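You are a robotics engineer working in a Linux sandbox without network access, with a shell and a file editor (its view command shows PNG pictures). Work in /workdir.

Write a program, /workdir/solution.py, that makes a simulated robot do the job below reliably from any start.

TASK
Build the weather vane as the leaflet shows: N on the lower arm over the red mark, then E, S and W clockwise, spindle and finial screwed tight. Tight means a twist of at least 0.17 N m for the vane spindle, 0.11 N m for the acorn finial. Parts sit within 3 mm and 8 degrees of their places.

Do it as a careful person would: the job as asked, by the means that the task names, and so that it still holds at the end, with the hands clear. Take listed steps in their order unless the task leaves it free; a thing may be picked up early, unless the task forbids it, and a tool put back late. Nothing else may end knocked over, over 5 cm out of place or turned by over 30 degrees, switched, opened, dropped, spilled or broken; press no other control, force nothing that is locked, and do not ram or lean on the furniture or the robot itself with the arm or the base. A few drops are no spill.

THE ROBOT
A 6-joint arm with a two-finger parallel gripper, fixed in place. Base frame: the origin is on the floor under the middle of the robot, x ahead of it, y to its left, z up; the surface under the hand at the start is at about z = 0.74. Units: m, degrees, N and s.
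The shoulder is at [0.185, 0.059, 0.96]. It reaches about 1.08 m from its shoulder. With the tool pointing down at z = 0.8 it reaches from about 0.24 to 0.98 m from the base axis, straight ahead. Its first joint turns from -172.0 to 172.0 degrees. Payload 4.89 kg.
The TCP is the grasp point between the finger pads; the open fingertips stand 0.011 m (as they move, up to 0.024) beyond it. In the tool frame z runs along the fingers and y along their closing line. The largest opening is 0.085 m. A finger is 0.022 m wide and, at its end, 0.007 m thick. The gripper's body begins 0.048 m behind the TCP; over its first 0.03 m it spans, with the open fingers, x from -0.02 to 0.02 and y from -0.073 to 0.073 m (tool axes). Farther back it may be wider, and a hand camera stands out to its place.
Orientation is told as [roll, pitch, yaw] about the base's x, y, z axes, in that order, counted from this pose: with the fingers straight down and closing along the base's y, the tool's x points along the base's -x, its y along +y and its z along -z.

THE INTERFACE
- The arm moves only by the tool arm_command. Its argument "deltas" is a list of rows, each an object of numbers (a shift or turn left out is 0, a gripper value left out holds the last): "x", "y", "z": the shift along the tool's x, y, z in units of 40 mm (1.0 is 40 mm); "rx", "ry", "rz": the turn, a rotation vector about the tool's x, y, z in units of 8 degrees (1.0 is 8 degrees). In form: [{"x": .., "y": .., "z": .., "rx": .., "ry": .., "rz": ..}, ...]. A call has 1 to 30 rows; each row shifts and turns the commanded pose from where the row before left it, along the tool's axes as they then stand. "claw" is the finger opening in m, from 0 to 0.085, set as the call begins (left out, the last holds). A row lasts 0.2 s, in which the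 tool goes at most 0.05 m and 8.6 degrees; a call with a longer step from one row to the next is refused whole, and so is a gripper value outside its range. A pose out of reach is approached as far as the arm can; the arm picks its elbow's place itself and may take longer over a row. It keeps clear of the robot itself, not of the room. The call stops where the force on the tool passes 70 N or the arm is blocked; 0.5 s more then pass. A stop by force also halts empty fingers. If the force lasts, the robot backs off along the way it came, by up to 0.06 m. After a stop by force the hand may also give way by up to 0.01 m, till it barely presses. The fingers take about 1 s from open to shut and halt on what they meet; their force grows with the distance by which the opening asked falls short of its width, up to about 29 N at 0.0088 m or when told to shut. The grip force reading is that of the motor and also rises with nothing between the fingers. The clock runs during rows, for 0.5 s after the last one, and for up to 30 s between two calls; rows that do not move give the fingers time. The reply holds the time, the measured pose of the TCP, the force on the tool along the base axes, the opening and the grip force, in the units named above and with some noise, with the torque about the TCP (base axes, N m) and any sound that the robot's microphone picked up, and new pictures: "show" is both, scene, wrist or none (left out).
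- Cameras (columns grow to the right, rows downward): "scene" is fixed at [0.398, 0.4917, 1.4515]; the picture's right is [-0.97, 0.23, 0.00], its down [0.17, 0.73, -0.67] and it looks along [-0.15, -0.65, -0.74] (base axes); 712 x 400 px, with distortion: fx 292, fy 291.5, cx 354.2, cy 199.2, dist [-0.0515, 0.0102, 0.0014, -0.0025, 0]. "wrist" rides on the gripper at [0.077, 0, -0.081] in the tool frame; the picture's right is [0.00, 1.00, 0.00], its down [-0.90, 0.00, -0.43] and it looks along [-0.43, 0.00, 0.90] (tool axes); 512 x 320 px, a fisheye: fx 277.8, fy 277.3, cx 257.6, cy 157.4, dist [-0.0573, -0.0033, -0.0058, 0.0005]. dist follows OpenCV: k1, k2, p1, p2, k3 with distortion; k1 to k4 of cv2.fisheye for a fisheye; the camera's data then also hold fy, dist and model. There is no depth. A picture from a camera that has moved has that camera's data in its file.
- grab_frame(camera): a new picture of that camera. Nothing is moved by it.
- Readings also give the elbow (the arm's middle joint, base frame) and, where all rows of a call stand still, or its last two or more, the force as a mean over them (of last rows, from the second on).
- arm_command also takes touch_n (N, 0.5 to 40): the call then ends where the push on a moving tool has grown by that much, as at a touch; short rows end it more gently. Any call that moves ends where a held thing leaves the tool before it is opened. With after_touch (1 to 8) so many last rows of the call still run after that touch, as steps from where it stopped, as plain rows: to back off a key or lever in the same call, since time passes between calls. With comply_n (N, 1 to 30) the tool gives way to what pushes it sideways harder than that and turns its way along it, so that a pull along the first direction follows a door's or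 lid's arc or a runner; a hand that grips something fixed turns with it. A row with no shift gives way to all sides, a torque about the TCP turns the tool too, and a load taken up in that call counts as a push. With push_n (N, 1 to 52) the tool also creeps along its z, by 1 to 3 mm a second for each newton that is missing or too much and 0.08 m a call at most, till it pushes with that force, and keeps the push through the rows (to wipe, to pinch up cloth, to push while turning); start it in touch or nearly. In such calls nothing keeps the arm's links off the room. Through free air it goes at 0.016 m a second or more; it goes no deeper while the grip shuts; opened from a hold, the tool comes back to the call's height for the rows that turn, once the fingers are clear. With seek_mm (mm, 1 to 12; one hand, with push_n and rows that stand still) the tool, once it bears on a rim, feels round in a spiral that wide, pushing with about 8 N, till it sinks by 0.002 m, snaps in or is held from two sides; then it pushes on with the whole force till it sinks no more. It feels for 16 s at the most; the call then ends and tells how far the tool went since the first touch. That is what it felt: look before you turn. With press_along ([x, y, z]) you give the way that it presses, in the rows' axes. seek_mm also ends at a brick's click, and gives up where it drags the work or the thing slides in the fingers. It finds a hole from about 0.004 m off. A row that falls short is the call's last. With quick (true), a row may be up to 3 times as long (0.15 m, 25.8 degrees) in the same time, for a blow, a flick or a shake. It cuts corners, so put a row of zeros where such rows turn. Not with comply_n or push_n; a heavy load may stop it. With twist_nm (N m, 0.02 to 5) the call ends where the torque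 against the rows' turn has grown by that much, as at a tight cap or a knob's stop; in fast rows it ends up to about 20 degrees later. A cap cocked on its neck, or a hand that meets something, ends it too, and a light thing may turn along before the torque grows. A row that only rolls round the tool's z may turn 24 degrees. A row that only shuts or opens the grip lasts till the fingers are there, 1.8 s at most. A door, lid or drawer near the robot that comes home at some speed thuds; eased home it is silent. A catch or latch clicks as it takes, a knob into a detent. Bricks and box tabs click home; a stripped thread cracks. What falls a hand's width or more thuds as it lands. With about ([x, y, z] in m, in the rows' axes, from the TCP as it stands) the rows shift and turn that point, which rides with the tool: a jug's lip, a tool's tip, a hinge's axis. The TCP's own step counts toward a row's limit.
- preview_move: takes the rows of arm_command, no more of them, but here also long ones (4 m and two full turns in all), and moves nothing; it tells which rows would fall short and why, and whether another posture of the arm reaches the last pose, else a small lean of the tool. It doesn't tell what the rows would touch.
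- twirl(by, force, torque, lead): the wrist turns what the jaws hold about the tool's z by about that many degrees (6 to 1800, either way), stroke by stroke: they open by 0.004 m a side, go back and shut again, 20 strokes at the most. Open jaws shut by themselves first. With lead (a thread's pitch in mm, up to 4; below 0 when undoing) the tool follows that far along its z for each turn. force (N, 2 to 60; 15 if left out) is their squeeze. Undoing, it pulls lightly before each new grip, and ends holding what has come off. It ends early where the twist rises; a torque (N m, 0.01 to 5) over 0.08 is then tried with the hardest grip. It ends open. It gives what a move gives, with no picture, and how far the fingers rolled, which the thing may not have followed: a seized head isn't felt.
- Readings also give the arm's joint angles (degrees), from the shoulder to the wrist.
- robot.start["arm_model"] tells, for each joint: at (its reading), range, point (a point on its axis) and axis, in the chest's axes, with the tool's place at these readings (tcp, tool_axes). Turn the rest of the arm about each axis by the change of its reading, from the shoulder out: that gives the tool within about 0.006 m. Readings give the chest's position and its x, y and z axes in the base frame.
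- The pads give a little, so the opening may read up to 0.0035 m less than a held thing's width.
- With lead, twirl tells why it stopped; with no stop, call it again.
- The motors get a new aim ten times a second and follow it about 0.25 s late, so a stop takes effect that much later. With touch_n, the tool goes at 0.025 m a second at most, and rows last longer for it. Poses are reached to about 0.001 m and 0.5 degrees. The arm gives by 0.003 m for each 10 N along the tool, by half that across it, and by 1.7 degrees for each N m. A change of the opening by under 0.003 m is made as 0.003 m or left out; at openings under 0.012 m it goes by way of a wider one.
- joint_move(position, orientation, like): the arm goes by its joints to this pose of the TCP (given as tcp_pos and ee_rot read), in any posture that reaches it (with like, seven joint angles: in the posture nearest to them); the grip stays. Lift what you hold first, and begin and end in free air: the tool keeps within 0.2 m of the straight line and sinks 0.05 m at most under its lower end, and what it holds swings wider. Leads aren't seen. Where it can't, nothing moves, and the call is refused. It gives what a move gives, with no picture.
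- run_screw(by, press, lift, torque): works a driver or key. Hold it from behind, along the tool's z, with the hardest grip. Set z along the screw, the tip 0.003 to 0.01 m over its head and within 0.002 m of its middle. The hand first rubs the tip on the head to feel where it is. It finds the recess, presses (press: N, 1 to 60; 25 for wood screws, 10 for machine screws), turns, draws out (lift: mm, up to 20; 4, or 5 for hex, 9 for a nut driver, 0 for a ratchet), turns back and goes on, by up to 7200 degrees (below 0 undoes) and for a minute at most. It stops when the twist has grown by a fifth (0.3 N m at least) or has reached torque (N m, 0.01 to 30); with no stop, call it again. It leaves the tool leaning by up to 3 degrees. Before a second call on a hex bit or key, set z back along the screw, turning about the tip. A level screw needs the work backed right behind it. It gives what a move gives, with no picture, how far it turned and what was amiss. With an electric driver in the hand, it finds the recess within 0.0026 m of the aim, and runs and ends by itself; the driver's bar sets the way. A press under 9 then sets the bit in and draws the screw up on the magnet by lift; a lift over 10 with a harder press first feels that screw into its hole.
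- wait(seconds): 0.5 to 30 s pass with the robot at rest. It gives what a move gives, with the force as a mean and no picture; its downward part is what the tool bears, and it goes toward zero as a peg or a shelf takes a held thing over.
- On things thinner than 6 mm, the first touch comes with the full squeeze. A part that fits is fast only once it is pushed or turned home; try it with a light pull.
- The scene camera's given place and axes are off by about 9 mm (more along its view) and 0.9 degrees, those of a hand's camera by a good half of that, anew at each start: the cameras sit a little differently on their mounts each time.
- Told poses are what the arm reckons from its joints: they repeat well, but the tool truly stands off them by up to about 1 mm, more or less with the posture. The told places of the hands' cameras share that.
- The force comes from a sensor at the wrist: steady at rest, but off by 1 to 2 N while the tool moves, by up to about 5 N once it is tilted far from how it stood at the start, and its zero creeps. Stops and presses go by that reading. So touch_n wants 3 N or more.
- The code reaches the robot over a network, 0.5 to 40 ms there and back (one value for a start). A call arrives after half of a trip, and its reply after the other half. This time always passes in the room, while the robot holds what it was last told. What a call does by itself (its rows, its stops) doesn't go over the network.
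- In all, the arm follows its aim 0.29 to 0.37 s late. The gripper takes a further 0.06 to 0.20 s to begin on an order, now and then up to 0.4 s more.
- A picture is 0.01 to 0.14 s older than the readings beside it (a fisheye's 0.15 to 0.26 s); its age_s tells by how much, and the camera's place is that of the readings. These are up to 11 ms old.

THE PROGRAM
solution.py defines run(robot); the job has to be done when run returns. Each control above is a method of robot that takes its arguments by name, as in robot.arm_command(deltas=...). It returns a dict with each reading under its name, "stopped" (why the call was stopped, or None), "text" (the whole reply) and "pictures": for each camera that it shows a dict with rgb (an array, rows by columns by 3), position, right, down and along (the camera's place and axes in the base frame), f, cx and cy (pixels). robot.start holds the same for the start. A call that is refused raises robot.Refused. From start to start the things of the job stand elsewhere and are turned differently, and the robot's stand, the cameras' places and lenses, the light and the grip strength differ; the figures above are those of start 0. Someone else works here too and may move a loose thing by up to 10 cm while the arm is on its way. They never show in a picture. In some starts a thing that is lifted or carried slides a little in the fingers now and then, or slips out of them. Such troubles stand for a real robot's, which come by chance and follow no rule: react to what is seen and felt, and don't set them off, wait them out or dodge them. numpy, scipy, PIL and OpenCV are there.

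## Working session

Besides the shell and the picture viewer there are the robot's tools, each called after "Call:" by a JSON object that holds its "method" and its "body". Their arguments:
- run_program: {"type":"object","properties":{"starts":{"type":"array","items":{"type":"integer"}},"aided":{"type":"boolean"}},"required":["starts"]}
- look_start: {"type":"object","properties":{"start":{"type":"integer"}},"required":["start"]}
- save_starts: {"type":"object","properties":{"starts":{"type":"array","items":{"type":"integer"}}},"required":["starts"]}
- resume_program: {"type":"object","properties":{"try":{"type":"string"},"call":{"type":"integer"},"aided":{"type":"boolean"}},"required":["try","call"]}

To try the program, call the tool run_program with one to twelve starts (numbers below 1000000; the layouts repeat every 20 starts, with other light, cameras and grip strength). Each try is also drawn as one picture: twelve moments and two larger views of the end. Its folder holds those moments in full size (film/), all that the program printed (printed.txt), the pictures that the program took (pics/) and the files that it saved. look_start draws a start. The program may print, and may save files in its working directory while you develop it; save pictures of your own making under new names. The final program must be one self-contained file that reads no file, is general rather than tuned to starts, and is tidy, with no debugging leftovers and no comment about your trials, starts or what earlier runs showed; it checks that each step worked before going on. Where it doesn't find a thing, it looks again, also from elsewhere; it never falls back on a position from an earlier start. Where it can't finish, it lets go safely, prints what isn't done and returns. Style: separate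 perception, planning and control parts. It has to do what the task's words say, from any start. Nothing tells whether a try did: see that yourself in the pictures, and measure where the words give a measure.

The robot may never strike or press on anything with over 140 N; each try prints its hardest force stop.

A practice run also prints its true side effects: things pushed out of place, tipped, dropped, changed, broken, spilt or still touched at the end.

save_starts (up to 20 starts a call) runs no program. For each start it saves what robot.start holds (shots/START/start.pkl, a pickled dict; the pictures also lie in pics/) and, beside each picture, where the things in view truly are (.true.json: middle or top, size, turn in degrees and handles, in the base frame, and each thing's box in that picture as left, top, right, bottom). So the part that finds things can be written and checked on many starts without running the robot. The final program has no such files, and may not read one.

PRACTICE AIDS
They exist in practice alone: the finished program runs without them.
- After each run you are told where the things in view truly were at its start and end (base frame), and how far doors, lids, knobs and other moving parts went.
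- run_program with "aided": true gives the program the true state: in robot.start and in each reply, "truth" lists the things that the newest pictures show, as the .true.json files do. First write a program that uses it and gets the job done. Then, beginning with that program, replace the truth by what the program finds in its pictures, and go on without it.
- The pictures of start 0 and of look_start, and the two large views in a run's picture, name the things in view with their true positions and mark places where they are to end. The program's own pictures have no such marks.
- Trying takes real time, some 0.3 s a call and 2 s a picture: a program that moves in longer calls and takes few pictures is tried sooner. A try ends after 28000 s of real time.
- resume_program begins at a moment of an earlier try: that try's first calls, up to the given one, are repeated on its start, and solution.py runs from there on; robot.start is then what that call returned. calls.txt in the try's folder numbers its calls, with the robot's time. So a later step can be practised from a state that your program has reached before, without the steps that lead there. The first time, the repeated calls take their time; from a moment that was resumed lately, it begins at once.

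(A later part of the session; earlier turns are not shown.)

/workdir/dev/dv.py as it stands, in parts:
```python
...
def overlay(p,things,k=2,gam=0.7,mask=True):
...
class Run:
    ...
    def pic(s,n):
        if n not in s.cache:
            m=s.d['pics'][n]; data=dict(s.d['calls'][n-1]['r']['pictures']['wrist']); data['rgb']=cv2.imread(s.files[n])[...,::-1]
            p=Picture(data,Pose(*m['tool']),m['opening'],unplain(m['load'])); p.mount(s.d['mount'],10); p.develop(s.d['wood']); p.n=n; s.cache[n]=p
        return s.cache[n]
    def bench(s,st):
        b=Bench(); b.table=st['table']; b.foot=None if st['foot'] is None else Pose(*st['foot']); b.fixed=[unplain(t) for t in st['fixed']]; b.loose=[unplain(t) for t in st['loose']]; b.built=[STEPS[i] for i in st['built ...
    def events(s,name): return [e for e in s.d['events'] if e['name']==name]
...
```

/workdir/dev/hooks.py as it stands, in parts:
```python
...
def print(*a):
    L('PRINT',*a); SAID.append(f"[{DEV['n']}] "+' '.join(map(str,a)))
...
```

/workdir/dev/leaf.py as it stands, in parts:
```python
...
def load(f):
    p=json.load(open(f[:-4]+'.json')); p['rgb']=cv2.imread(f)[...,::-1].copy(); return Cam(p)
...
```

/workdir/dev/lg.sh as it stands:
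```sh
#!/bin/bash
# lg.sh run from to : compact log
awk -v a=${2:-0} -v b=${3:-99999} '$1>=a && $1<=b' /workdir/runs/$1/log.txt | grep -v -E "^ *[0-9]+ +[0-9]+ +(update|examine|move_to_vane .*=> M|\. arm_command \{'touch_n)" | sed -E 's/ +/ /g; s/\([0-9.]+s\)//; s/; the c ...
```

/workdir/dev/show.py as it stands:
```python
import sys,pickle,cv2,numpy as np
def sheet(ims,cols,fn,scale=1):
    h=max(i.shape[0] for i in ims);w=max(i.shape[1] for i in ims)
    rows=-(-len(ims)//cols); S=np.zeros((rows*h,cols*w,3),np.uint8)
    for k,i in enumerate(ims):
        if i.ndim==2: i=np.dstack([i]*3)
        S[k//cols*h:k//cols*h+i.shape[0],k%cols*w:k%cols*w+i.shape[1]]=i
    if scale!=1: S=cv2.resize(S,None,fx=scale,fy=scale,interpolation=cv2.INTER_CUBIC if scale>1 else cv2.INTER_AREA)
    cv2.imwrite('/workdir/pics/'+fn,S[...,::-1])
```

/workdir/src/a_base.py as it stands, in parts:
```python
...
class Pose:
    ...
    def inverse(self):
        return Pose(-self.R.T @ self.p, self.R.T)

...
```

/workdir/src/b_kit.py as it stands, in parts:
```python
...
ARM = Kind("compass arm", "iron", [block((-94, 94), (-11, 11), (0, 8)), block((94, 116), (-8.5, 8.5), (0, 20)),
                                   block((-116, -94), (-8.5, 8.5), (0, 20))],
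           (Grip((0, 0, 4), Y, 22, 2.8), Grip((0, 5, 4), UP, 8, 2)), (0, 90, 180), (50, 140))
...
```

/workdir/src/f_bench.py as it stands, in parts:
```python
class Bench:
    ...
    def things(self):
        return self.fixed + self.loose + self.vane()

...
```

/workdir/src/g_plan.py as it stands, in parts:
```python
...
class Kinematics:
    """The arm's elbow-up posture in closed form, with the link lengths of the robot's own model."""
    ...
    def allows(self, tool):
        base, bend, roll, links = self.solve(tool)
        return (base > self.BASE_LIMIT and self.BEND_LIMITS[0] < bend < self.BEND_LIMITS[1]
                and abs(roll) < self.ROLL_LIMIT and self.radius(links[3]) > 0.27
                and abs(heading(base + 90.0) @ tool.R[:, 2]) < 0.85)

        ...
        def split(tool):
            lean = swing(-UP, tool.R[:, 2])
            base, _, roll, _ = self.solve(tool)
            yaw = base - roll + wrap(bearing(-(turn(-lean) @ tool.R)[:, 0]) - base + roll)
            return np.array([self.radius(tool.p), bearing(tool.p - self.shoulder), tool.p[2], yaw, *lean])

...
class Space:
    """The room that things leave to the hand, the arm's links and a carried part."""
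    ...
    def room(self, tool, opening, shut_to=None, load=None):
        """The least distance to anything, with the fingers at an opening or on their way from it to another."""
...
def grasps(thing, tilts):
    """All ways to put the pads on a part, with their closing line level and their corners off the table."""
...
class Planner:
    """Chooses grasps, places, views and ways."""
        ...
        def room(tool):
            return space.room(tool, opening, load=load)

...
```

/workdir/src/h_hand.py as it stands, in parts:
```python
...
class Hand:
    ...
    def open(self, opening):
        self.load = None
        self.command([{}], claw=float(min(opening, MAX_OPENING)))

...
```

```bash
cd /workdir; export OMP_NUM_THREADS=1; cat > /tmp/l4.py <<'E'
exec(open('/workdir/dev/dv.py').read())
ims=[]
for name,ns in (('020_start7',(275,285)),('020_start9',(281,287))):
    r=Run(name)
    for n in ns:
        p=r.pic(n); ims.append(overlay(p,[],k=2,mask=False)[200:640,200:830])
        for t in r.d['calls'][n-1]['r'].get('truth') or []:
            if t['name'] in('north letter','compass arm','vane foot'): print(name,n,t['name'],t['centre'],t['yaw'],t['tilt'],t['size'])
        if p.load: print('   reckoned',p.load.middle*1000,p.load.pose.yaw)
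    for n in range(ns[1],ns[1]+8):
        c=r.d['calls'][n-1]; print(n,c['k'],c['r']['tcp_pos'],c['r']['contact_force'],c['r']['ft_torque'],c['r']['width'],c['r']['grasp_force'],[(t['centre'],t['tilt']) for t in c['r'].get('truth') or [] if t['name']=='north letter'])
sheet(ims,2,'n.png')
E
python /tmp/l4.py
```

```text
020_start7 275 vane foot [0.605, -0.501, 0.803] 139.0 0 [0.136, 0.136, 0.126]
020_start7 275 compass arm [0.605, -0.501, 0.85] 48.0 0 [0.232, 0.022, 0.02]
020_start7 275 compass arm [0.605, -0.501, 0.842] 138.0 0 [0.232, 0.022, 0.02]
020_start7 275 north letter [0.711, -0.05, 0.78] -137.0 0 [0.034, 0.006, 0.063]
020_start7 285 vane foot [0.605, -0.501, 0.803] 139.0 0 [0.136, 0.136, 0.126]
020_start7 285 compass arm [0.605, -0.501, 0.85] 48.0 0 [0.232, 0.022, 0.02]
020_start7 285 compass arm [0.605, -0.501, 0.842] 138.0 0 [0.232, 0.022, 0.02]
020_start7 285 north letter [0.526, -0.432, 0.908] 139.0 0 [0.034, 0.006, 0.063]
   reckoned [ 525.08 -432.37  908.2 ] 138.9000000063545
285 {'deltas': 1, 'show': 'wrist'} [0.525, -0.4323, 0.9368] [0.4, -0.3, -0.6] [0.06, 0.06, -0.02] 0.0055 41.8 [([0.526, -0.432, 0.908], 0)]
286 {'deltas': 4, 'touch_n': 4} [0.5263, -0.4325, 0.9173] [0.6, -0.2, -0.5] [0.03, 0.1, 0.0] 0.0055 42.4 [([0.527, -0.432, 0.888], 0)]
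287 {'deltas': 8, 'touch_n': 4} [0.5265, -0.432, 0.9109] [-0.3, 0.1, -0.6] [0.11, 0.0, -0.02] 0.0055 42.4 [([0.527, -0.432, 0.882], 0)]
288 {'deltas': 3, 'push_n': 6, 'seek_mm': 4, 'press_along': [0.0017453283658983088, -0.0, 0.9999984769132877]} [0.5261, -0.4316, 0.8972] [0.5, 0.5, 1.2] [-0.03, 0.1, 0.0] 0.0055 42.3 [([0.527, -0.431, 0.868], 0)]
289 {'deltas': 1, 'claw': 0.024} [0.5261, -0.4316, 0.897] [0.3, 0.3, 0.1] [-0.04, 0.06, 0.01] 0.0253 0.1 [([0.527, -0.431, 0.871], 2)]
290 {'deltas': 7} [0.5258, -0.4313, 0.9474] [0.4, 0.0, -1.5] [0.02, 0.04, -0.01] 0.0253 0.1 [([0.526, -0.431, 0.922], 2)]
291 {'deltas': 18, 'claw': 0.085} [0.563, -0.418, 1.0138] [-1.0, -0.2, -0.6] [-0.02, -0.09, -0.05] 0.0853 0.1 [([0.33, -0.414, 0.743], 90)]
292 {'deltas': 1, 'show': 'wrist'} [0.5629, -0.418, 1.0137] [-0.7, -0.1, -0.6] [-0.03, -0.05, -0.04] 0.0853 0.1 [([0.33, -0.414, 0.743], 90)]
020_start9 281 vane foot [0.535, -0.491, 0.803] 136.0 0 [0.136, 0.136, 0.126]
020_start9 281 compass arm [0.535, -0.491, 0.842] 134.0 0 [0.232, 0.022, 0.02]
020_start9 281 compass arm [0.535, -0.491, 0.85] 44.0 0 [0.232, 0.022, 0.02]
020_start9 281 north letter [0.754, -0.138, 0.78] -136.0 0 [0.034, 0.006, 0.063]
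020_start9 287 vane foot [0.535, -0.491, 0.803] 136.0 0 [0.136, 0.136, 0.126]
020_start9 287 compass arm [0.535, -0.491, 0.842] 134.0 0 [0.232, 0.022, 0.02]
020_start9 287 compass arm [0.535, -0.491, 0.85] 44.0 0 [0.232, 0.022, 0.02]
020_start9 287 north letter [0.459, -0.417, 0.909] 135.0 0 [0.034, 0.006, 0.063]
   reckoned [ 459.1  -417.04  907.9 ] 135.29999998728823
287 {'deltas': 1, 'show': 'wrist'} [0.4591, -0.4169, 0.9365] [0.1, -0.7, -0.7] [0.11, 0.02, -0.02] 0.0055 41.1 [([0.459, -0.417, 0.909], 0)]
288 {'deltas': 5, 'touch_n': 4} [0.4613, -0.4197, 0.9168] [0.1, -0.4, -0.6] [0.02, 0.02, 0.01] 0.0055 41.1 [([0.461, -0.419, 0.889], 0)]
289 {'deltas': 8, 'touch_n': 4} [0.4613, -0.4197, 0.911] [-0.8, -1.4, 0.9] [0.16, -0.13, 0.04] 0.0055 41.1 [([0.461, -0.419, 0.883], 0)]
290 {'deltas': 3, 'push_n': 6, 'seek_mm': 4, 'press_along': [0.003490651415223732, 0.0034906301489807763, 0.9999878153526974]} [0.462, -0.4168, 0.8961] [-0.1, -0.3, 0.8] [0.0, -0.02, 0.03] 0.0055 41.3 [([0.462, -0.416, 0.869], 1)]
291 {'deltas': 1, 'claw': 0.024} [0.462, -0.4168, 0.8958] [0.0, -0.4, -0.4] [0.03, 0.0, 0.03] 0.0253 0.1 [([0.462, -0.416, 0.872], 1)]
292 {'deltas': 7} [0.4618, -0.4165, 0.9454] [0.6, -0.8, -0.9] [0.1, 0.09, -0.02] 0.0253 0.1 [([0.462, -0.416, 0.921], 1)]
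293 {'deltas': 18, 'claw': 0.085} [0.4977, -0.4054, 1.0136] [-0.1, -1.8, 0.2] [0.27, 0.01, -0.09] 0.0853 0.1 [([0.555, -0.305, 0.777], 55)]
294 {'deltas': 1, 'show': 'wrist'} [0.4977, -0.4054, 1.0135] [0.0, -1.9, -0.2] [0.27, 0.03, -0.1] 0.0853 0.0 [([0.586, -0.182, 0.743], 90)]
```

View /workdir/pics/n.png

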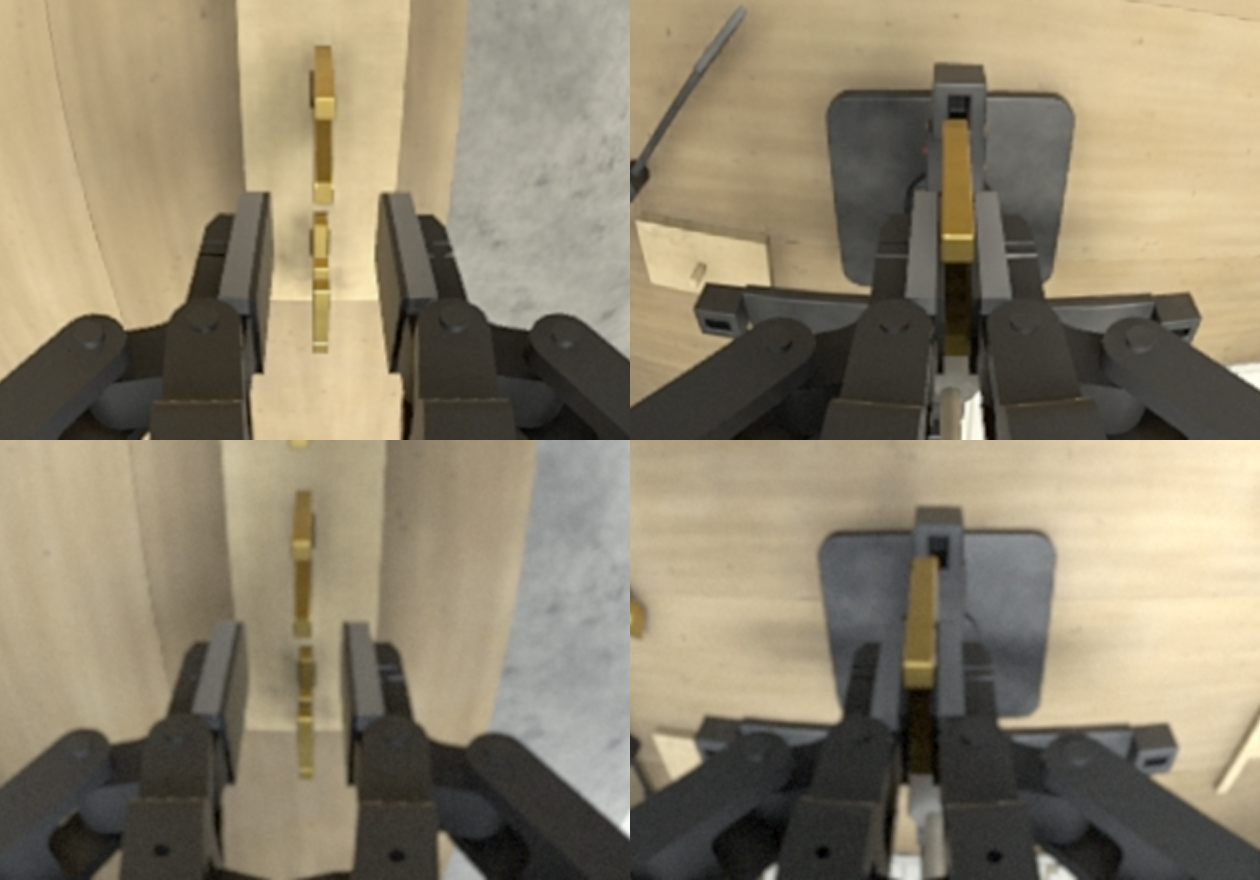

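```bash
cd /workdir; export OMP_NUM_THREADS=1; cat > /tmp/l5.py <<'E'
import pickle,glob,numpy as np
for f in sorted(glob.glob('/workdir/runs/0[12][0-9]*/log.pkl')):
    d=pickle.load(open(f,'rb')); C=d['calls']
    for i,c in enumerate(C):
        if i>3 and c['k'].get('claw') and c['k']['deltas']==1 and C[i-1]['r']['width']<0.007 and C[i-1]['r']['width']>0.003 and i+1<len(C):
            def near(c):
                T=[t for t in c['r'].get('truth') or [] if 'letter' in t['name']]
                if not T: return None
                t=min(T,key=lambda t:np.linalg.norm(np.subtract(t['centre'],C[i]['r']['tcp_pos'])))
                return t['name'][0].upper(),t['centre'][2],t['tilt']
            sk=any('seek_mm' in x['k'] for x in C[i-3:i])
            print(f.split('/')[3],i+1,'seek' if sk else '    ',C[i-1]['r']['width'],C[i-1]['r']['grasp_force'],C[i-1]['r']['ee_rot'],C[i-1]['r']['contact_force'],near(C[i-1]),near(c),near(C[i+1]))
E
python /tmp/l5.py
```

```text
Traceback (most recent call last):
  File "/tmp/l5.py", line 3, in <module>
    d=pickle.load(open(f,'rb')); C=d['calls']
                                   ~^^^^^^^^^
TypeError: list indices must be integers or slices, not str
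```

```bash
cd /workdir; export OMP_NUM_THREADS=1; sed -i "s/d=pickle.load(open(f,'rb')); C=d\['calls'\]/d=pickle.load(open(f,'rb')); C=d['calls'] if isinstance(d,dict) and 'calls' in d else []/" /tmp/l5.py; python /tmp/l5.py | sed 's/start//; s/, / /g'
```

```text
017_2 317 seek 0.006 20.1 [0.5 0.7 56.0] [-0.5 0.1 1.3] ('S' 0.869 1) ('S' 0.868 0) ('S' 0.868 0)
017_2 342 seek 0.006 19.6 [0.1 -0.1 -124.3] [-0.3 0.4 2.9] ('N' 0.868 0) ('N' 0.868 0) ('N' 0.868 0)
017_2 369 seek 0.0056 20.1 [0.5 0.0 -34.0] [-0.2 0.2 3.5] ('W' 0.877 3) ('W' 0.876 0) ('W' 0.876 0)
017_2 393 seek 0.006 19.9 [0.2 -0.3 -34.1] [-0.7 0.4 2.4] ('E' 0.876 0) ('E' 0.876 0) ('E' 0.876 0)
017_5 340 seek 0.006 30.4 [0.5 0.3 -136.7] [0.5 0.3 2.9] ('S' 0.868 1) ('S' 0.868 0) ('S' 0.868 0)
017_5 395      0.0055 29.2 [0.1 0.1 -93.2] [0.3 -0.1 1.6] ('N' 0.771 1) ('N' 0.772 4) ('N' 0.821 4)
019_0 372 seek 0.0061 28.0 [-0.1 -1.1 41.5] [1.7 0.7 1.4] ('N' 0.869 2) ('N' 0.868 0) ('N' 0.868 0)
019_0 395      0.0061 28.3 [0.0 0.2 -139.0] [1.0 0.1 1.5] ('S' 0.868 0) ('S' 0.868 0) ('S' 0.868 0)
019_0 420 seek 0.0061 27.9 [-0.1 -0.1 -49.1] [1.1 -0.3 1.6] ('E' 0.876 0) ('E' 0.876 0) ('E' 0.876 0)
019_0 444      0.0055 28.5 [-0.2 -0.4 -49.0] [0.9 -0.3 3.6] ('W' 0.876 0) ('W' 0.876 0) ('W' 0.876 0)
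019_10 305      0.006 27.0 [0.2 0.2 -127.9] [1.0 0.1 0.2] ('N' 0.869 0) ('N' 0.868 0) ('N' 0.868 0)
019_10 335 seek 0.006 27.5 [0.3 0.0 51.8] [0.3 0.8 1.6] ('S' 0.868 0) ('S' 0.868 0) ('S' 0.868 0)
019_10 360 seek 0.006 27.2 [-0.3 0.4 -37.5] [0.7 0.7 0.7] ('E' 0.876 1) ('E' 0.876 0) ('E' 0.876 0)
019_10 389 seek 0.0056 26.9 [0.2 -1.2 -37.9] [0.3 0.9 1.2] ('W' 0.877 2) ('W' 0.876 0) ('W' 0.876 0)
020_1 338      0.006 21.6 [-0.2 -0.1 -94.3] [-0.1 -0.2 0.6] ('N' 0.869 4) ('N' 0.868 0) ('N' 0.868 0)
020_1 361      0.006 22.5 [-0.2 0.0 85.9] [-0.5 0.6 3.1] ('S' 0.868 0) ('S' 0.868 0) ('S' 0.868 0)
020_1 383      0.006 22.2 [0.1 0.0 -4.0] [0.6 0.1 0.7] ('E' 0.876 0) ('E' 0.876 0) ('E' 0.876 0)
020_1 408 seek 0.0056 22.6 [-0.2 0.2 -3.3] [-1.2 -2.1 4.3] ('W' 0.877 2) ('W' 0.876 0) ('W' 0.876 0)
020_11 387 seek 0.006 25.1 [0.4 0.6 -158.5] [0.8 0.1 0.6] ('N' 0.868 0) ('N' 0.868 0) ('N' 0.868 0)
020_11 410 seek 0.006 25.1 [0.5 0.0 21.8] [0.4 0.2 1.3] ('S' 0.868 1) ('S' 0.868 0) ('S' 0.868 0)
020_11 436 seek 0.006 25.2 [-0.7 -0.1 -68.8] [0.6 0.1 1.2] ('E' 0.876 1) ('E' 0.876 0) ('E' 0.876 0)
020_11 460 seek 0.0055 24.6 [-0.8 -0.6 111.7] [0.6 0.1 0.1] ('W' 0.877 1) ('W' 0.876 0) ('W' 0.876 0)
020_3 268      0.0061 35.5 [0.3 10.1 -46.1] [0.4 -0.3 1.4] ('N' 0.868 0) ('N' 0.868 0) ('N' 0.868 0)
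020_3 289 seek 0.0061 35.5 [0.1 -0.2 -45.8] [-0.5 0.7 0.9] ('S' 0.868 0) ('S' 0.868 0) ('S' 0.868 0)
020_3 315 seek 0.0061 34.5 [0.0 0.1 -136.0] [-0.9 0.3 0.3] ('E' 0.876 0) ('E' 0.876 0) ('E' 0.876 0)
020_3 339 seek 0.0055 34.7 [-0.1 0.3 -135.8] [0.3 1.1 1.6] ('W' 0.876 0) ('W' 0.876 0) ('W' 0.876 0)
020_6 335 seek 0.006 42.6 [0.4 0.6 45.3] [0.2 0.9 0.8] ('N' 0.869 1) ('N' 0.868 0) ('N' 0.868 0)
020_6 361 seek 0.006 43.6 [0.4 -0.4 -135.3] [1.0 -7.8 4.6] ('S' 0.869 1) ('S' 0.868 0) ('S' 0.868 0)
020_6 385 seek 0.006 42.6 [-0.1 0.3 -43.0] [-0.3 0.8 0.8] ('E' 0.876 0) ('E' 0.876 0) ('E' 0.876 0)
020_6 408 seek 0.0056 43.1 [-0.7 0.1 -43.1] [0.4 0.8 0.4] ('W' 0.876 1) ('W' 0.876 0) ('W' 0.876 0)
020_7 289 seek 0.0055 42.3 [0.2 0.0 -41.6] [0.5 0.5 1.2] ('N' 0.868 0) ('N' 0.871 2) ('N' 0.922 2)
020_8 171      0.0061 35.4 [0.0 0.1 -77.5] [0.3 -0.6 0.6] ('S' 0.78 0) ('S' 0.78 0) ('S' 0.78 0)
020_8 378 seek 0.0061 35.0 [-0.1 -0.1 -72.5] [0.3 -0.6 1.3] ('N' 0.868 0) ('N' 0.868 0) ('N' 0.868 0)
020_8 402 seek 0.0061 35.1 [0.6 0.0 107.4] [-0.3 0.0 2.3] ('S' 0.868 1) ('S' 0.868 0) ('S' 0.868 0)
020_8 424 seek 0.0061 35.2 [-0.2 -0.3 17.3] [0.4 -0.2 0.6] ('E' 0.876 0) ('E' 0.876 0) ('E' 0.876 0)
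020_8 450 seek 0.0057 34.7 [0.4 0.3 17.3] [-0.1 -0.1 1.2] ('W' 0.876 1) ('W' 0.876 0) ('W' 0.876 0)
020_9 291 seek 0.0055 41.3 [0.6 0.2 -44.7] [-0.1 -0.3 0.8] ('N' 0.869 1) ('N' 0.872 1) ('N' 0.921 1)
020_9 326 seek 0.006 41.8 [-0.2 9.5 -44.5] [-0.6 -1.2 0.0] ('S' 0.869 1) ('S' 0.868 0) ('S' 0.868 0)
020_9 351 seek 0.006 41.4 [-0.1 -1.0 44.4] [0.1 0.1 2.1] ('E' 0.877 1) ('E' 0.876 0) ('E' 0.876 0)
020_9 377 seek 0.0055 42.1 [-0.1 0.0 45.3] [0.2 -1.3 0.5] ('W' 0.876 0) ('W' 0.876 0) ('W' 0.876 0)
020_9 531      0.0067 0.1 [0.1 0.2 -44.2] [-1.3 -1.0 0.9] ('W' 0.876 0) ('W' 0.876 0) ('W' 0.876 0)
```

```bash
cd /workdir; export OMP_NUM_THREADS=1; cat > dev/tw.py <<'E'
import re,sys,glob,numpy as np
for f in sorted(sum([glob.glob(f'/workdir/runs/{a}*/log.txt') for a in sys.argv[1:]],[])):
    rows=None
    for l in open(f):
        if ' tighten ' in l: rows=[]; name=l.split('tighten ')[1].strip(); g=''
        elif rows is not None and ' twist [' in l: rows.append(float(l.split('=> ')[1].split()[0]))
        elif rows is not None and "'claw': 0.0" in l: g=l.split(' w ')[1].split()[0]
        elif rows is not None and len(rows)>4 and ' twist [' not in l:
            z=np.mean(rows[:4]); print(f.split('/')[3],name,g,' '.join(f'{(x-z)*100:.0f}' for x in rows[4:])); rows=None
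        if '. twirl' in l: print('     ',l.split()[1],re.sub(r'\s+',' ',l.split('twirl',1)[1])[:230]) if '-v' in sys.argv else 0
E
python dev/tw.py 019 020; grep -h "\. twirl" runs/020_start11/log.txt | cut -c1-330; dev/lg.sh 020_start8 66 80 200;  dev/lg.sh 020_start3 372 384 200
```

```text
019_start0 spindle 0.0239 16 18 14 20 20 26 28 22 36 33
019_start10 spindle 0.0241 16 20 17 17 31 28
020_start1 spindle 0.024 15 18 17 26 29 33
020_start11 spindle 0.0235 11 9 13 8 21 30 10 13 13 1 10 15
020_start11 spindle 0.024 15 13 10 17 10 17 16 15 15 14 0 8
020_start11 spindle 0.024 17 19 10 12 24 12 27 17 10 17 4 13
020_start11 spindle 0.024 20 19 7 7 25 27 15 14 12 15 23 3
020_start3 spindle 0.0232 12 14 18 17 21 31 36
020_start6 spindle 0.024 13 14 12 16 18 19 27 18 15 22 19 18
020_start6 spindle 0.0236 26 26 31 16 19 10 12 1 28 32
020_start7 spindle 0.024 18 19 27 32 33
020_start8 spindle 0.0236 4 6 0 3 13 12 19 10 5 8 -3 -5
020_start8 spindle 0.0236 22 30 23 16 18 13 9 -4 -7 26 21 17
020_start9 spindle 0.0235 13 28 33
 237    593     . twirl {'by': 900, 'force': 30, 'torque': 0.272, 'lead': 1.25} [0.4968, -0.3567, 0.9255] w 0.014 F [0.3, 0.0, 0.2] fingers rolled: 900.0 | strokes: 7
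 238    657     . twirl {'by': 900, 'force': 30, 'torque': 0.272, 'lead': 1.25} [0.4969, -0.357, 0.9236] w 0.014 F [0.7, -0.5, -0.2] fingers rolled: 900.0 | strokes: 7
 239    695     . twirl {'by': 900, 'force': 30, 'torque': 0.272, 'lead': 1.25} [0.4967, -0.3564, 0.9221] w 0.014 F [0.8, 0.6, 0.3] fingers rolled: 389.0 | strokes: 5 | stopped: it turns too hard, or the strokes slip, at about 0.11 N m
 599   1464     . twirl {'by': 900, 'force': 30, 'torque': 0.17600000000000002, 'lead': 1.25} [0.4969, -0.3578, 0.9954] w 0.0355 F [0.5, 0.3, -0.1] fingers rolled: 900.0 | strokes: 6
 600   1526     . twirl {'by': 900, 'force': 30, 'torque': 0.17600000000000002, 'lead': 1.25} [0.4959, -0.3571, 0.9941] w 0.0355 F [-0.3, 0.1, 1.0] fingers rolled: 900.0 | strokes: 6
 601   1563     . twirl {'by': 900, 'force': 30, 'torque': 0.17600000000000002, 'lead': 1.25} [0.4966, -0.3573, 0.9938] w 0.0355 F [0.0, 0.1, 0.3] fingers rolled: 306.0 | strokes: 4 | stopped: the twist at the wrist rose to the torque asked for
 66 140 found letter W@[713, -128, 40]y41l0<err[-0.4, 0.7, -0.2] y-140 l0>
 66 140 found letter N@[766, -83, 40]y-140l0<err[0.1, 0.9, 0.1] y-140 l0>
 66 140 found letter E@[820, -38, 40]y-140l0<err[-0.4, 0.1, 0.2] y-140 l0>
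 66 140 found letter S@[659, -173, 40]y-139l0<err[0.2, 0.6, 0.2] y-140 l0>
 66 140 complete iron skirt
 70 154 found iron skirt@[356, -512, 11]y-1l0<err[-0.0, 0.2, 0.0] y-136 l0>
 70 154 pick iron skirt@[356, -512, 11]y-1l0<err[-0.0, 0.2, 0.0] y-136 l0> G(P[356.0, -511.8, 761.4]y104.2l180 w52/70 c0.0)
 72 160 last_look iron skirt@[356, -512, 11]y-1l0<err[-0.0, 0.2, 0.0] y-136 l0> pic72 => P[0.3, -0.2, 0.0]y0.0l0 
 74 164 feel P[356.3, -512.0, 761.4]y104.2l180 5 => True P[356.5, -511.7, 761.3]y103.9l180[0.0, -0.3, 0.6] 
 76 167 . {'claw': 0.0} [0.3558, -0.5118, 0.764] w 0.0 F [-0.6, 1.7, 7.9] 
 76 167 PRINT The iron skirt: the fingers shut to 0 mm, not to 52 mm.
 76 167 recover iron skirt
 78 170 look_around [0.356, -0.512, 0.764]
 375 967 found small brass ring@[619, -513, 9]y0l0<err[0.1, 0.6, 4.7] y-110 l0>
 375 967 pick small brass ring@[619, -513, 9]y0l0<err[0.1, 0.6, 4.7] y-110 l0> G(P[619.1, -513.4, 770.1]y-74.8l180 w20/38 c0.5)
 377 975 last_look small brass ring@[619, -513, 9]y0l0<err[0.1, 0.6, 4.7] y-110 l0> pic377 => P[0.2, -2.0, 0.0]y0.0l0 
 379 980 feel P[619.3, -515.4, 770.1]y-74.8l180 5 => True P[619.5, -514.8, 769.7]y-74.8l180[-0.3, 0.3, 0.4] 
 381 982 . {'claw': 0.0} [0.6194, -0.5161, 0.7712] w 0.0 F [-1.2, 0.5, 3.6] 
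 381 982 PRINT The small brass ring: the fingers shut to 0 mm, not to 20 mm.
 381 982 recover small brass ring
 384 986 look_around [0.619, -0.516, 0.771]
```

```bash
cd /workdir; export OMP_NUM_THREADS=1; cat > /tmp/l3.py <<'E'
exec(open('/workdir/dev/dv.py').read())
r=Run('020_start1')
e=r.events('set_aside')[-1]; print(e['n'])
b=r.bench(e['state'])
pl=Planner(Kinematics(r.d['start'])); sp=Space(pl.arm,b.things())
t=[t for t in b.loose if t.kind is ARM][0]
cr=[x for x in b.fixed if x.kind.name=='cradle'][0]; print('arm in cradle',(cr.pose.inverse()*t.pose).p*1000,(cr.pose.inverse()*t.pose).yaw)
own=Space(pl.arm,[t]); 
for g in grasps(t,Planner.TILTS):
    op=g.width+0.008
    bl=[(o.kind.name[-8:],round(Space(pl.arm,[o]).room(g.tool,op,g.width)*1000,1)) for o in sp.things if o is not t]
    print(round(g.cost,1),pl.arm.allows(g.tool),round(own.room(g.tool,op)*1000,1),[x for x in bl if x[1]<3],(t.pose.inverse()*g.tool).p*1000)
E
python /tmp/l3.py
```

```text
521Traceback (most recent call last):
  File "/tmp/l3.py", line 6, in <module>
    t=[t for t in b.loose if t.kind is ARM][0]
      ~~~~~~~~~~~~~~~~~~~~~~~~~~~~~~~~~~~~~^^^
IndexError: list index out of range
```

```bash
cd /workdir; export OMP_NUM_THREADS=1; cat > dev/tw2.py <<'E'
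import pickle,glob,sys,numpy as np
for f in sorted(sum([glob.glob(f'/workdir/runs/{a}/log.pkl') for a in sys.argv[1:]],[])):
    C=pickle.load(open(f,'rb'))['calls']; first=[i for i,c in enumerate(C) if c['name']=='twirl']
    if not first: continue
    out=[];last=None
    def T(c,n): 
        return next((t for t in c['r'].get('truth') or [] if t['name']==n),None)
    for i in range(first[0],len(C)):
        c=C[i]; s,ft=T(c,'vane spindle'),T(c,'vane foot')
        if c['name']=='twirl' and c['k']['torque']<0.2: break
        if s and ft:
            if c['name']=='twirl': y0=s['yaw']-ft['yaw']; f0=ft['yaw']; p0=np.array(ft['centre'])
            if 'about' in c['k']:
                F=c['r']['contact_force']; tq=c['r']['ft_torque']
                out.append(f"{-((s['yaw']-ft['yaw']-y0+180)%360-180):.0f}/{ft['yaw']-f0:.0f}/{tq[2]*100:.0f}/{np.hypot(*F[:2]):.0f},{F[2]:.0f}")
            elif c['k'].get('claw')==0 and 0.02<c['r']['width']<0.026 and C[i-1]['name']=='wait': out.append(f"\n    grip {c['r']['grasp_force']} foot {((np.array(ft['centre'])-p0)*1000).round()[:2]}:")
    print(f.split('/')[3],' '.join(out))
E
python dev/tw2.py '019*' '020*'
```

```text
019_start0 
    grip 28.6 foot [0. 0.]: 3/0/21/1,2 7/0/22/1,2 8/0/18/2,2 10/0/24/1,2 12/0/23/4,2 15/0/28/4,2 18/0/29/4,2 19/0/25/2,2 19/0/38/4,2 22/0/35/3,2
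019_start10 
    grip 27.4 foot [0. 0.]: 4/0/1/2,0 8/0/6/3,1 12/0/2/3,1 12/0/2/4,0 13/0/15/2,1 14/0/13/2,1
020_start1 
    grip 22.8 foot [0. 0.]: 4/0/2/6,2 9/0/5/7,2 13/0/4/7,2 17/0/12/8,3 19/0/15/8,2 21/0/18/5,1
020_start11 
    grip 25.8 foot [0. 0.]: 4/0/15/3,2 9/0/13/3,1 13/0/17/3,1 17/0/13/6,1 21/0/25/5,1 25/0/33/5,2 27/0/14/4,1 27/0/16/4,4 27/0/15/6,3 27/0/1/6,4 27/0/10/5,1 27/0/15/2,2 
    grip 26.1 foot [0. 0.]: 28/0/20/4,1 28/0/16/4,3 28/0/13/7,3 28/0/19/7,3 30/0/12/6,2 30/0/17/4,1 30/0/16/3,2 30/0/17/1,2 31/0/14/5,1 31/0/14/4,2 31/0/-1/4,3 31/0/5/5,4 
    grip 25.5 foot [0. 0.]: 31/0/21/5,2 31/0/22/4,2 31/0/13/4,2 31/0/15/6,3 32/0/25/9,4 32/0/12/8,4 32/0/25/5,3 32/0/16/3,2 32/0/10/2,1 32/0/16/4,2 32/0/3/2,2 32/0/11/4,2 
    grip 26.2 foot [0. 0.]: 33/0/26/6,2 33/0/22/3,2 33/0/11/6,2 33/0/12/8,2 33/0/26/7,2 33/0/29/10,5 33/0/15/8,4 33/0/14/6,4 34/0/14/3,3 34/0/14/3,4 34/0/20/5,4 34/0/2/6,4
020_start3 
    grip 36.1 foot [0. 0.]: 5/0/17/2,1 9/0/21/3,-0 13/0/25/5,0 17/0/25/5,0 22/0/29/5,-0 26/0/38/6,-0 30/0/42/6,0
020_start6 
    grip 43.8 foot [0. 0.]: 1/0/17/1,1 5/0/19/2,1 9/0/16/1,1 11/0/20/3,1 13/0/23/2,1 17/0/21/2,1 19/0/29/2,1 22/0/20/2,0 22/0/16/3,1 23/0/26/3,1 23/0/21/3,-0 23/0/20/2,0 
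    grip 43.8 foot [0. 0.]: 23/0/32/3,1 24/0/33/2,0 24/0/37/1,1 24/0/22/2,0 25/0/23/3,2 25/0/17/2,2 25/0/18/3,2 25/0/6/3,2 25/0/32/3,2 26/0/36/4,1
020_start7 
    grip 44.1 foot [0. 0.]: 4/0/28/4,0 8/0/29/3,0 13/0/37/3,1 17/0/41/2,0 20/0/44/4,1
020_start8 
    grip 35.6 foot [0. 0.]: 4/0/18/2,1 8/0/22/3,1 12/0/17/3,1 17/0/19/3,1 21/0/29/2,1 25/0/28/2,1 29/0/33/2,2 29/0/24/3,2 29/0/19/1,2 30/0/23/2,1 30/0/13/2,1 30/0/11/3,1 
    grip 35.9 foot [0. 0.]: 30/0/32/3,1 30/0/40/4,0 31/0/32/4,3 31/0/26/4,1 31/0/28/3,2 31/0/24/2,3 32/0/20/2,3 32/0/7/4,3 32/0/4/2,4 32/0/37/3,3 32/0/33/1,4 33/0/28/2,4
020_start9 
    grip 43.1 foot [0. 0.]: 3/0/16/5,1 5/0/29/5,1 8/0/34/5,1
```

```bash
cd /workdir; export OMP_NUM_THREADS=1; sed -i "s/e=r.events('set_aside')\[-1\]/e=[e for e in r.events('set_aside') if e['n']==171][0]/" /tmp/l3.py; python /tmp/l3.py; dev/lg.sh 020_start8 78 92 170 | grep found; python - <<'E'
import pickle
C=pickle.load(open('/workdir/runs/020_start8/log.pkl','rb'))['calls']
for n in range(71,78): print(n,C[n-1]['r']['clock'],[t['centre'] for t in C[n-1]['r'].get('truth') or [] if 'skirt' in t['name']])
E
```

```text
171
arm in cradle [ 69.83 -29.17  10.61] 11.675751624585946
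0.0 True 3.9 [('cradle', 0.0)] [-2.04  0.5  25.19]
1.0 True 3.9 [('cradle', 0.0)] [-5.69  0.49 24.51]
1.0 True 3.9 [('cradle', 0.0)] [ 1.67  0.49 25.22]
2.0 True 3.9 [('cradle', 0.0)] [-9.17  0.47 23.21]
2.0 True 3.9 [('cradle', 0.0)] [ 5.33  0.47 24.61]
3.2 True 3.8 [('cradle', 0.0)] [-12.96   0.42  20.88]
3.2 False 3.9 [('cradle', 0.0)] [ 9.5   0.42 23.05]
4.5 True 0.0 [('cradle', 0.0)] [-16.43   0.35  17.54]
4.5 False 3.9 [('cradle', 0.0)] [13.54  0.35 20.43]
0.0 True 3.9 [('cradle', 0.0)] [-2.04  0.5  25.19]
1.0 True 3.9 [('cradle', 0.0)] [ 1.67  0.49 25.22]
1.0 True 3.9 [('cradle', 0.0)] [-5.69  0.49 24.51]
2.0 True 3.9 [('cradle', 0.0)] [ 5.33  0.47 24.61]
2.0 True 3.9 [('cradle', 0.0)] [-9.17  0.47 23.21]
3.2 False 3.9 [('cradle', 0.0)] [ 9.5   0.42 23.05]
3.2 True 3.9 [('cradle', 0.0)] [-12.96   0.42  20.88]
4.5 False 1.0 [('cradle', 0.0)] [13.54  0.35 20.43]
4.5 True 3.9 [('cradle', 0.0)] [-16.43   0.35  17.54]
 84 181 found iron skirt@[349, -431, 11]y1l0<err[-0.5, 0.3, 0.0] y-139 l0>
 88 191 found iron skirt@[350, -431, 11]y-2l0<err[-0.1, -0.1, 0.0] y-139 l0>
71 158.7 [[0.356, -0.512, 0.751]]
72 159.5 [[0.356, -0.512, 0.751]]
73 161.8 [[0.35, -0.431, 0.751]]
74 164.1 [[0.35, -0.431, 0.751]]
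75 164.9 [[0.35, -0.431, 0.751]]
76 166.8 [[0.35, -0.431, 0.751]]
77 168.5 [[0.35, -0.431, 0.751]]
```

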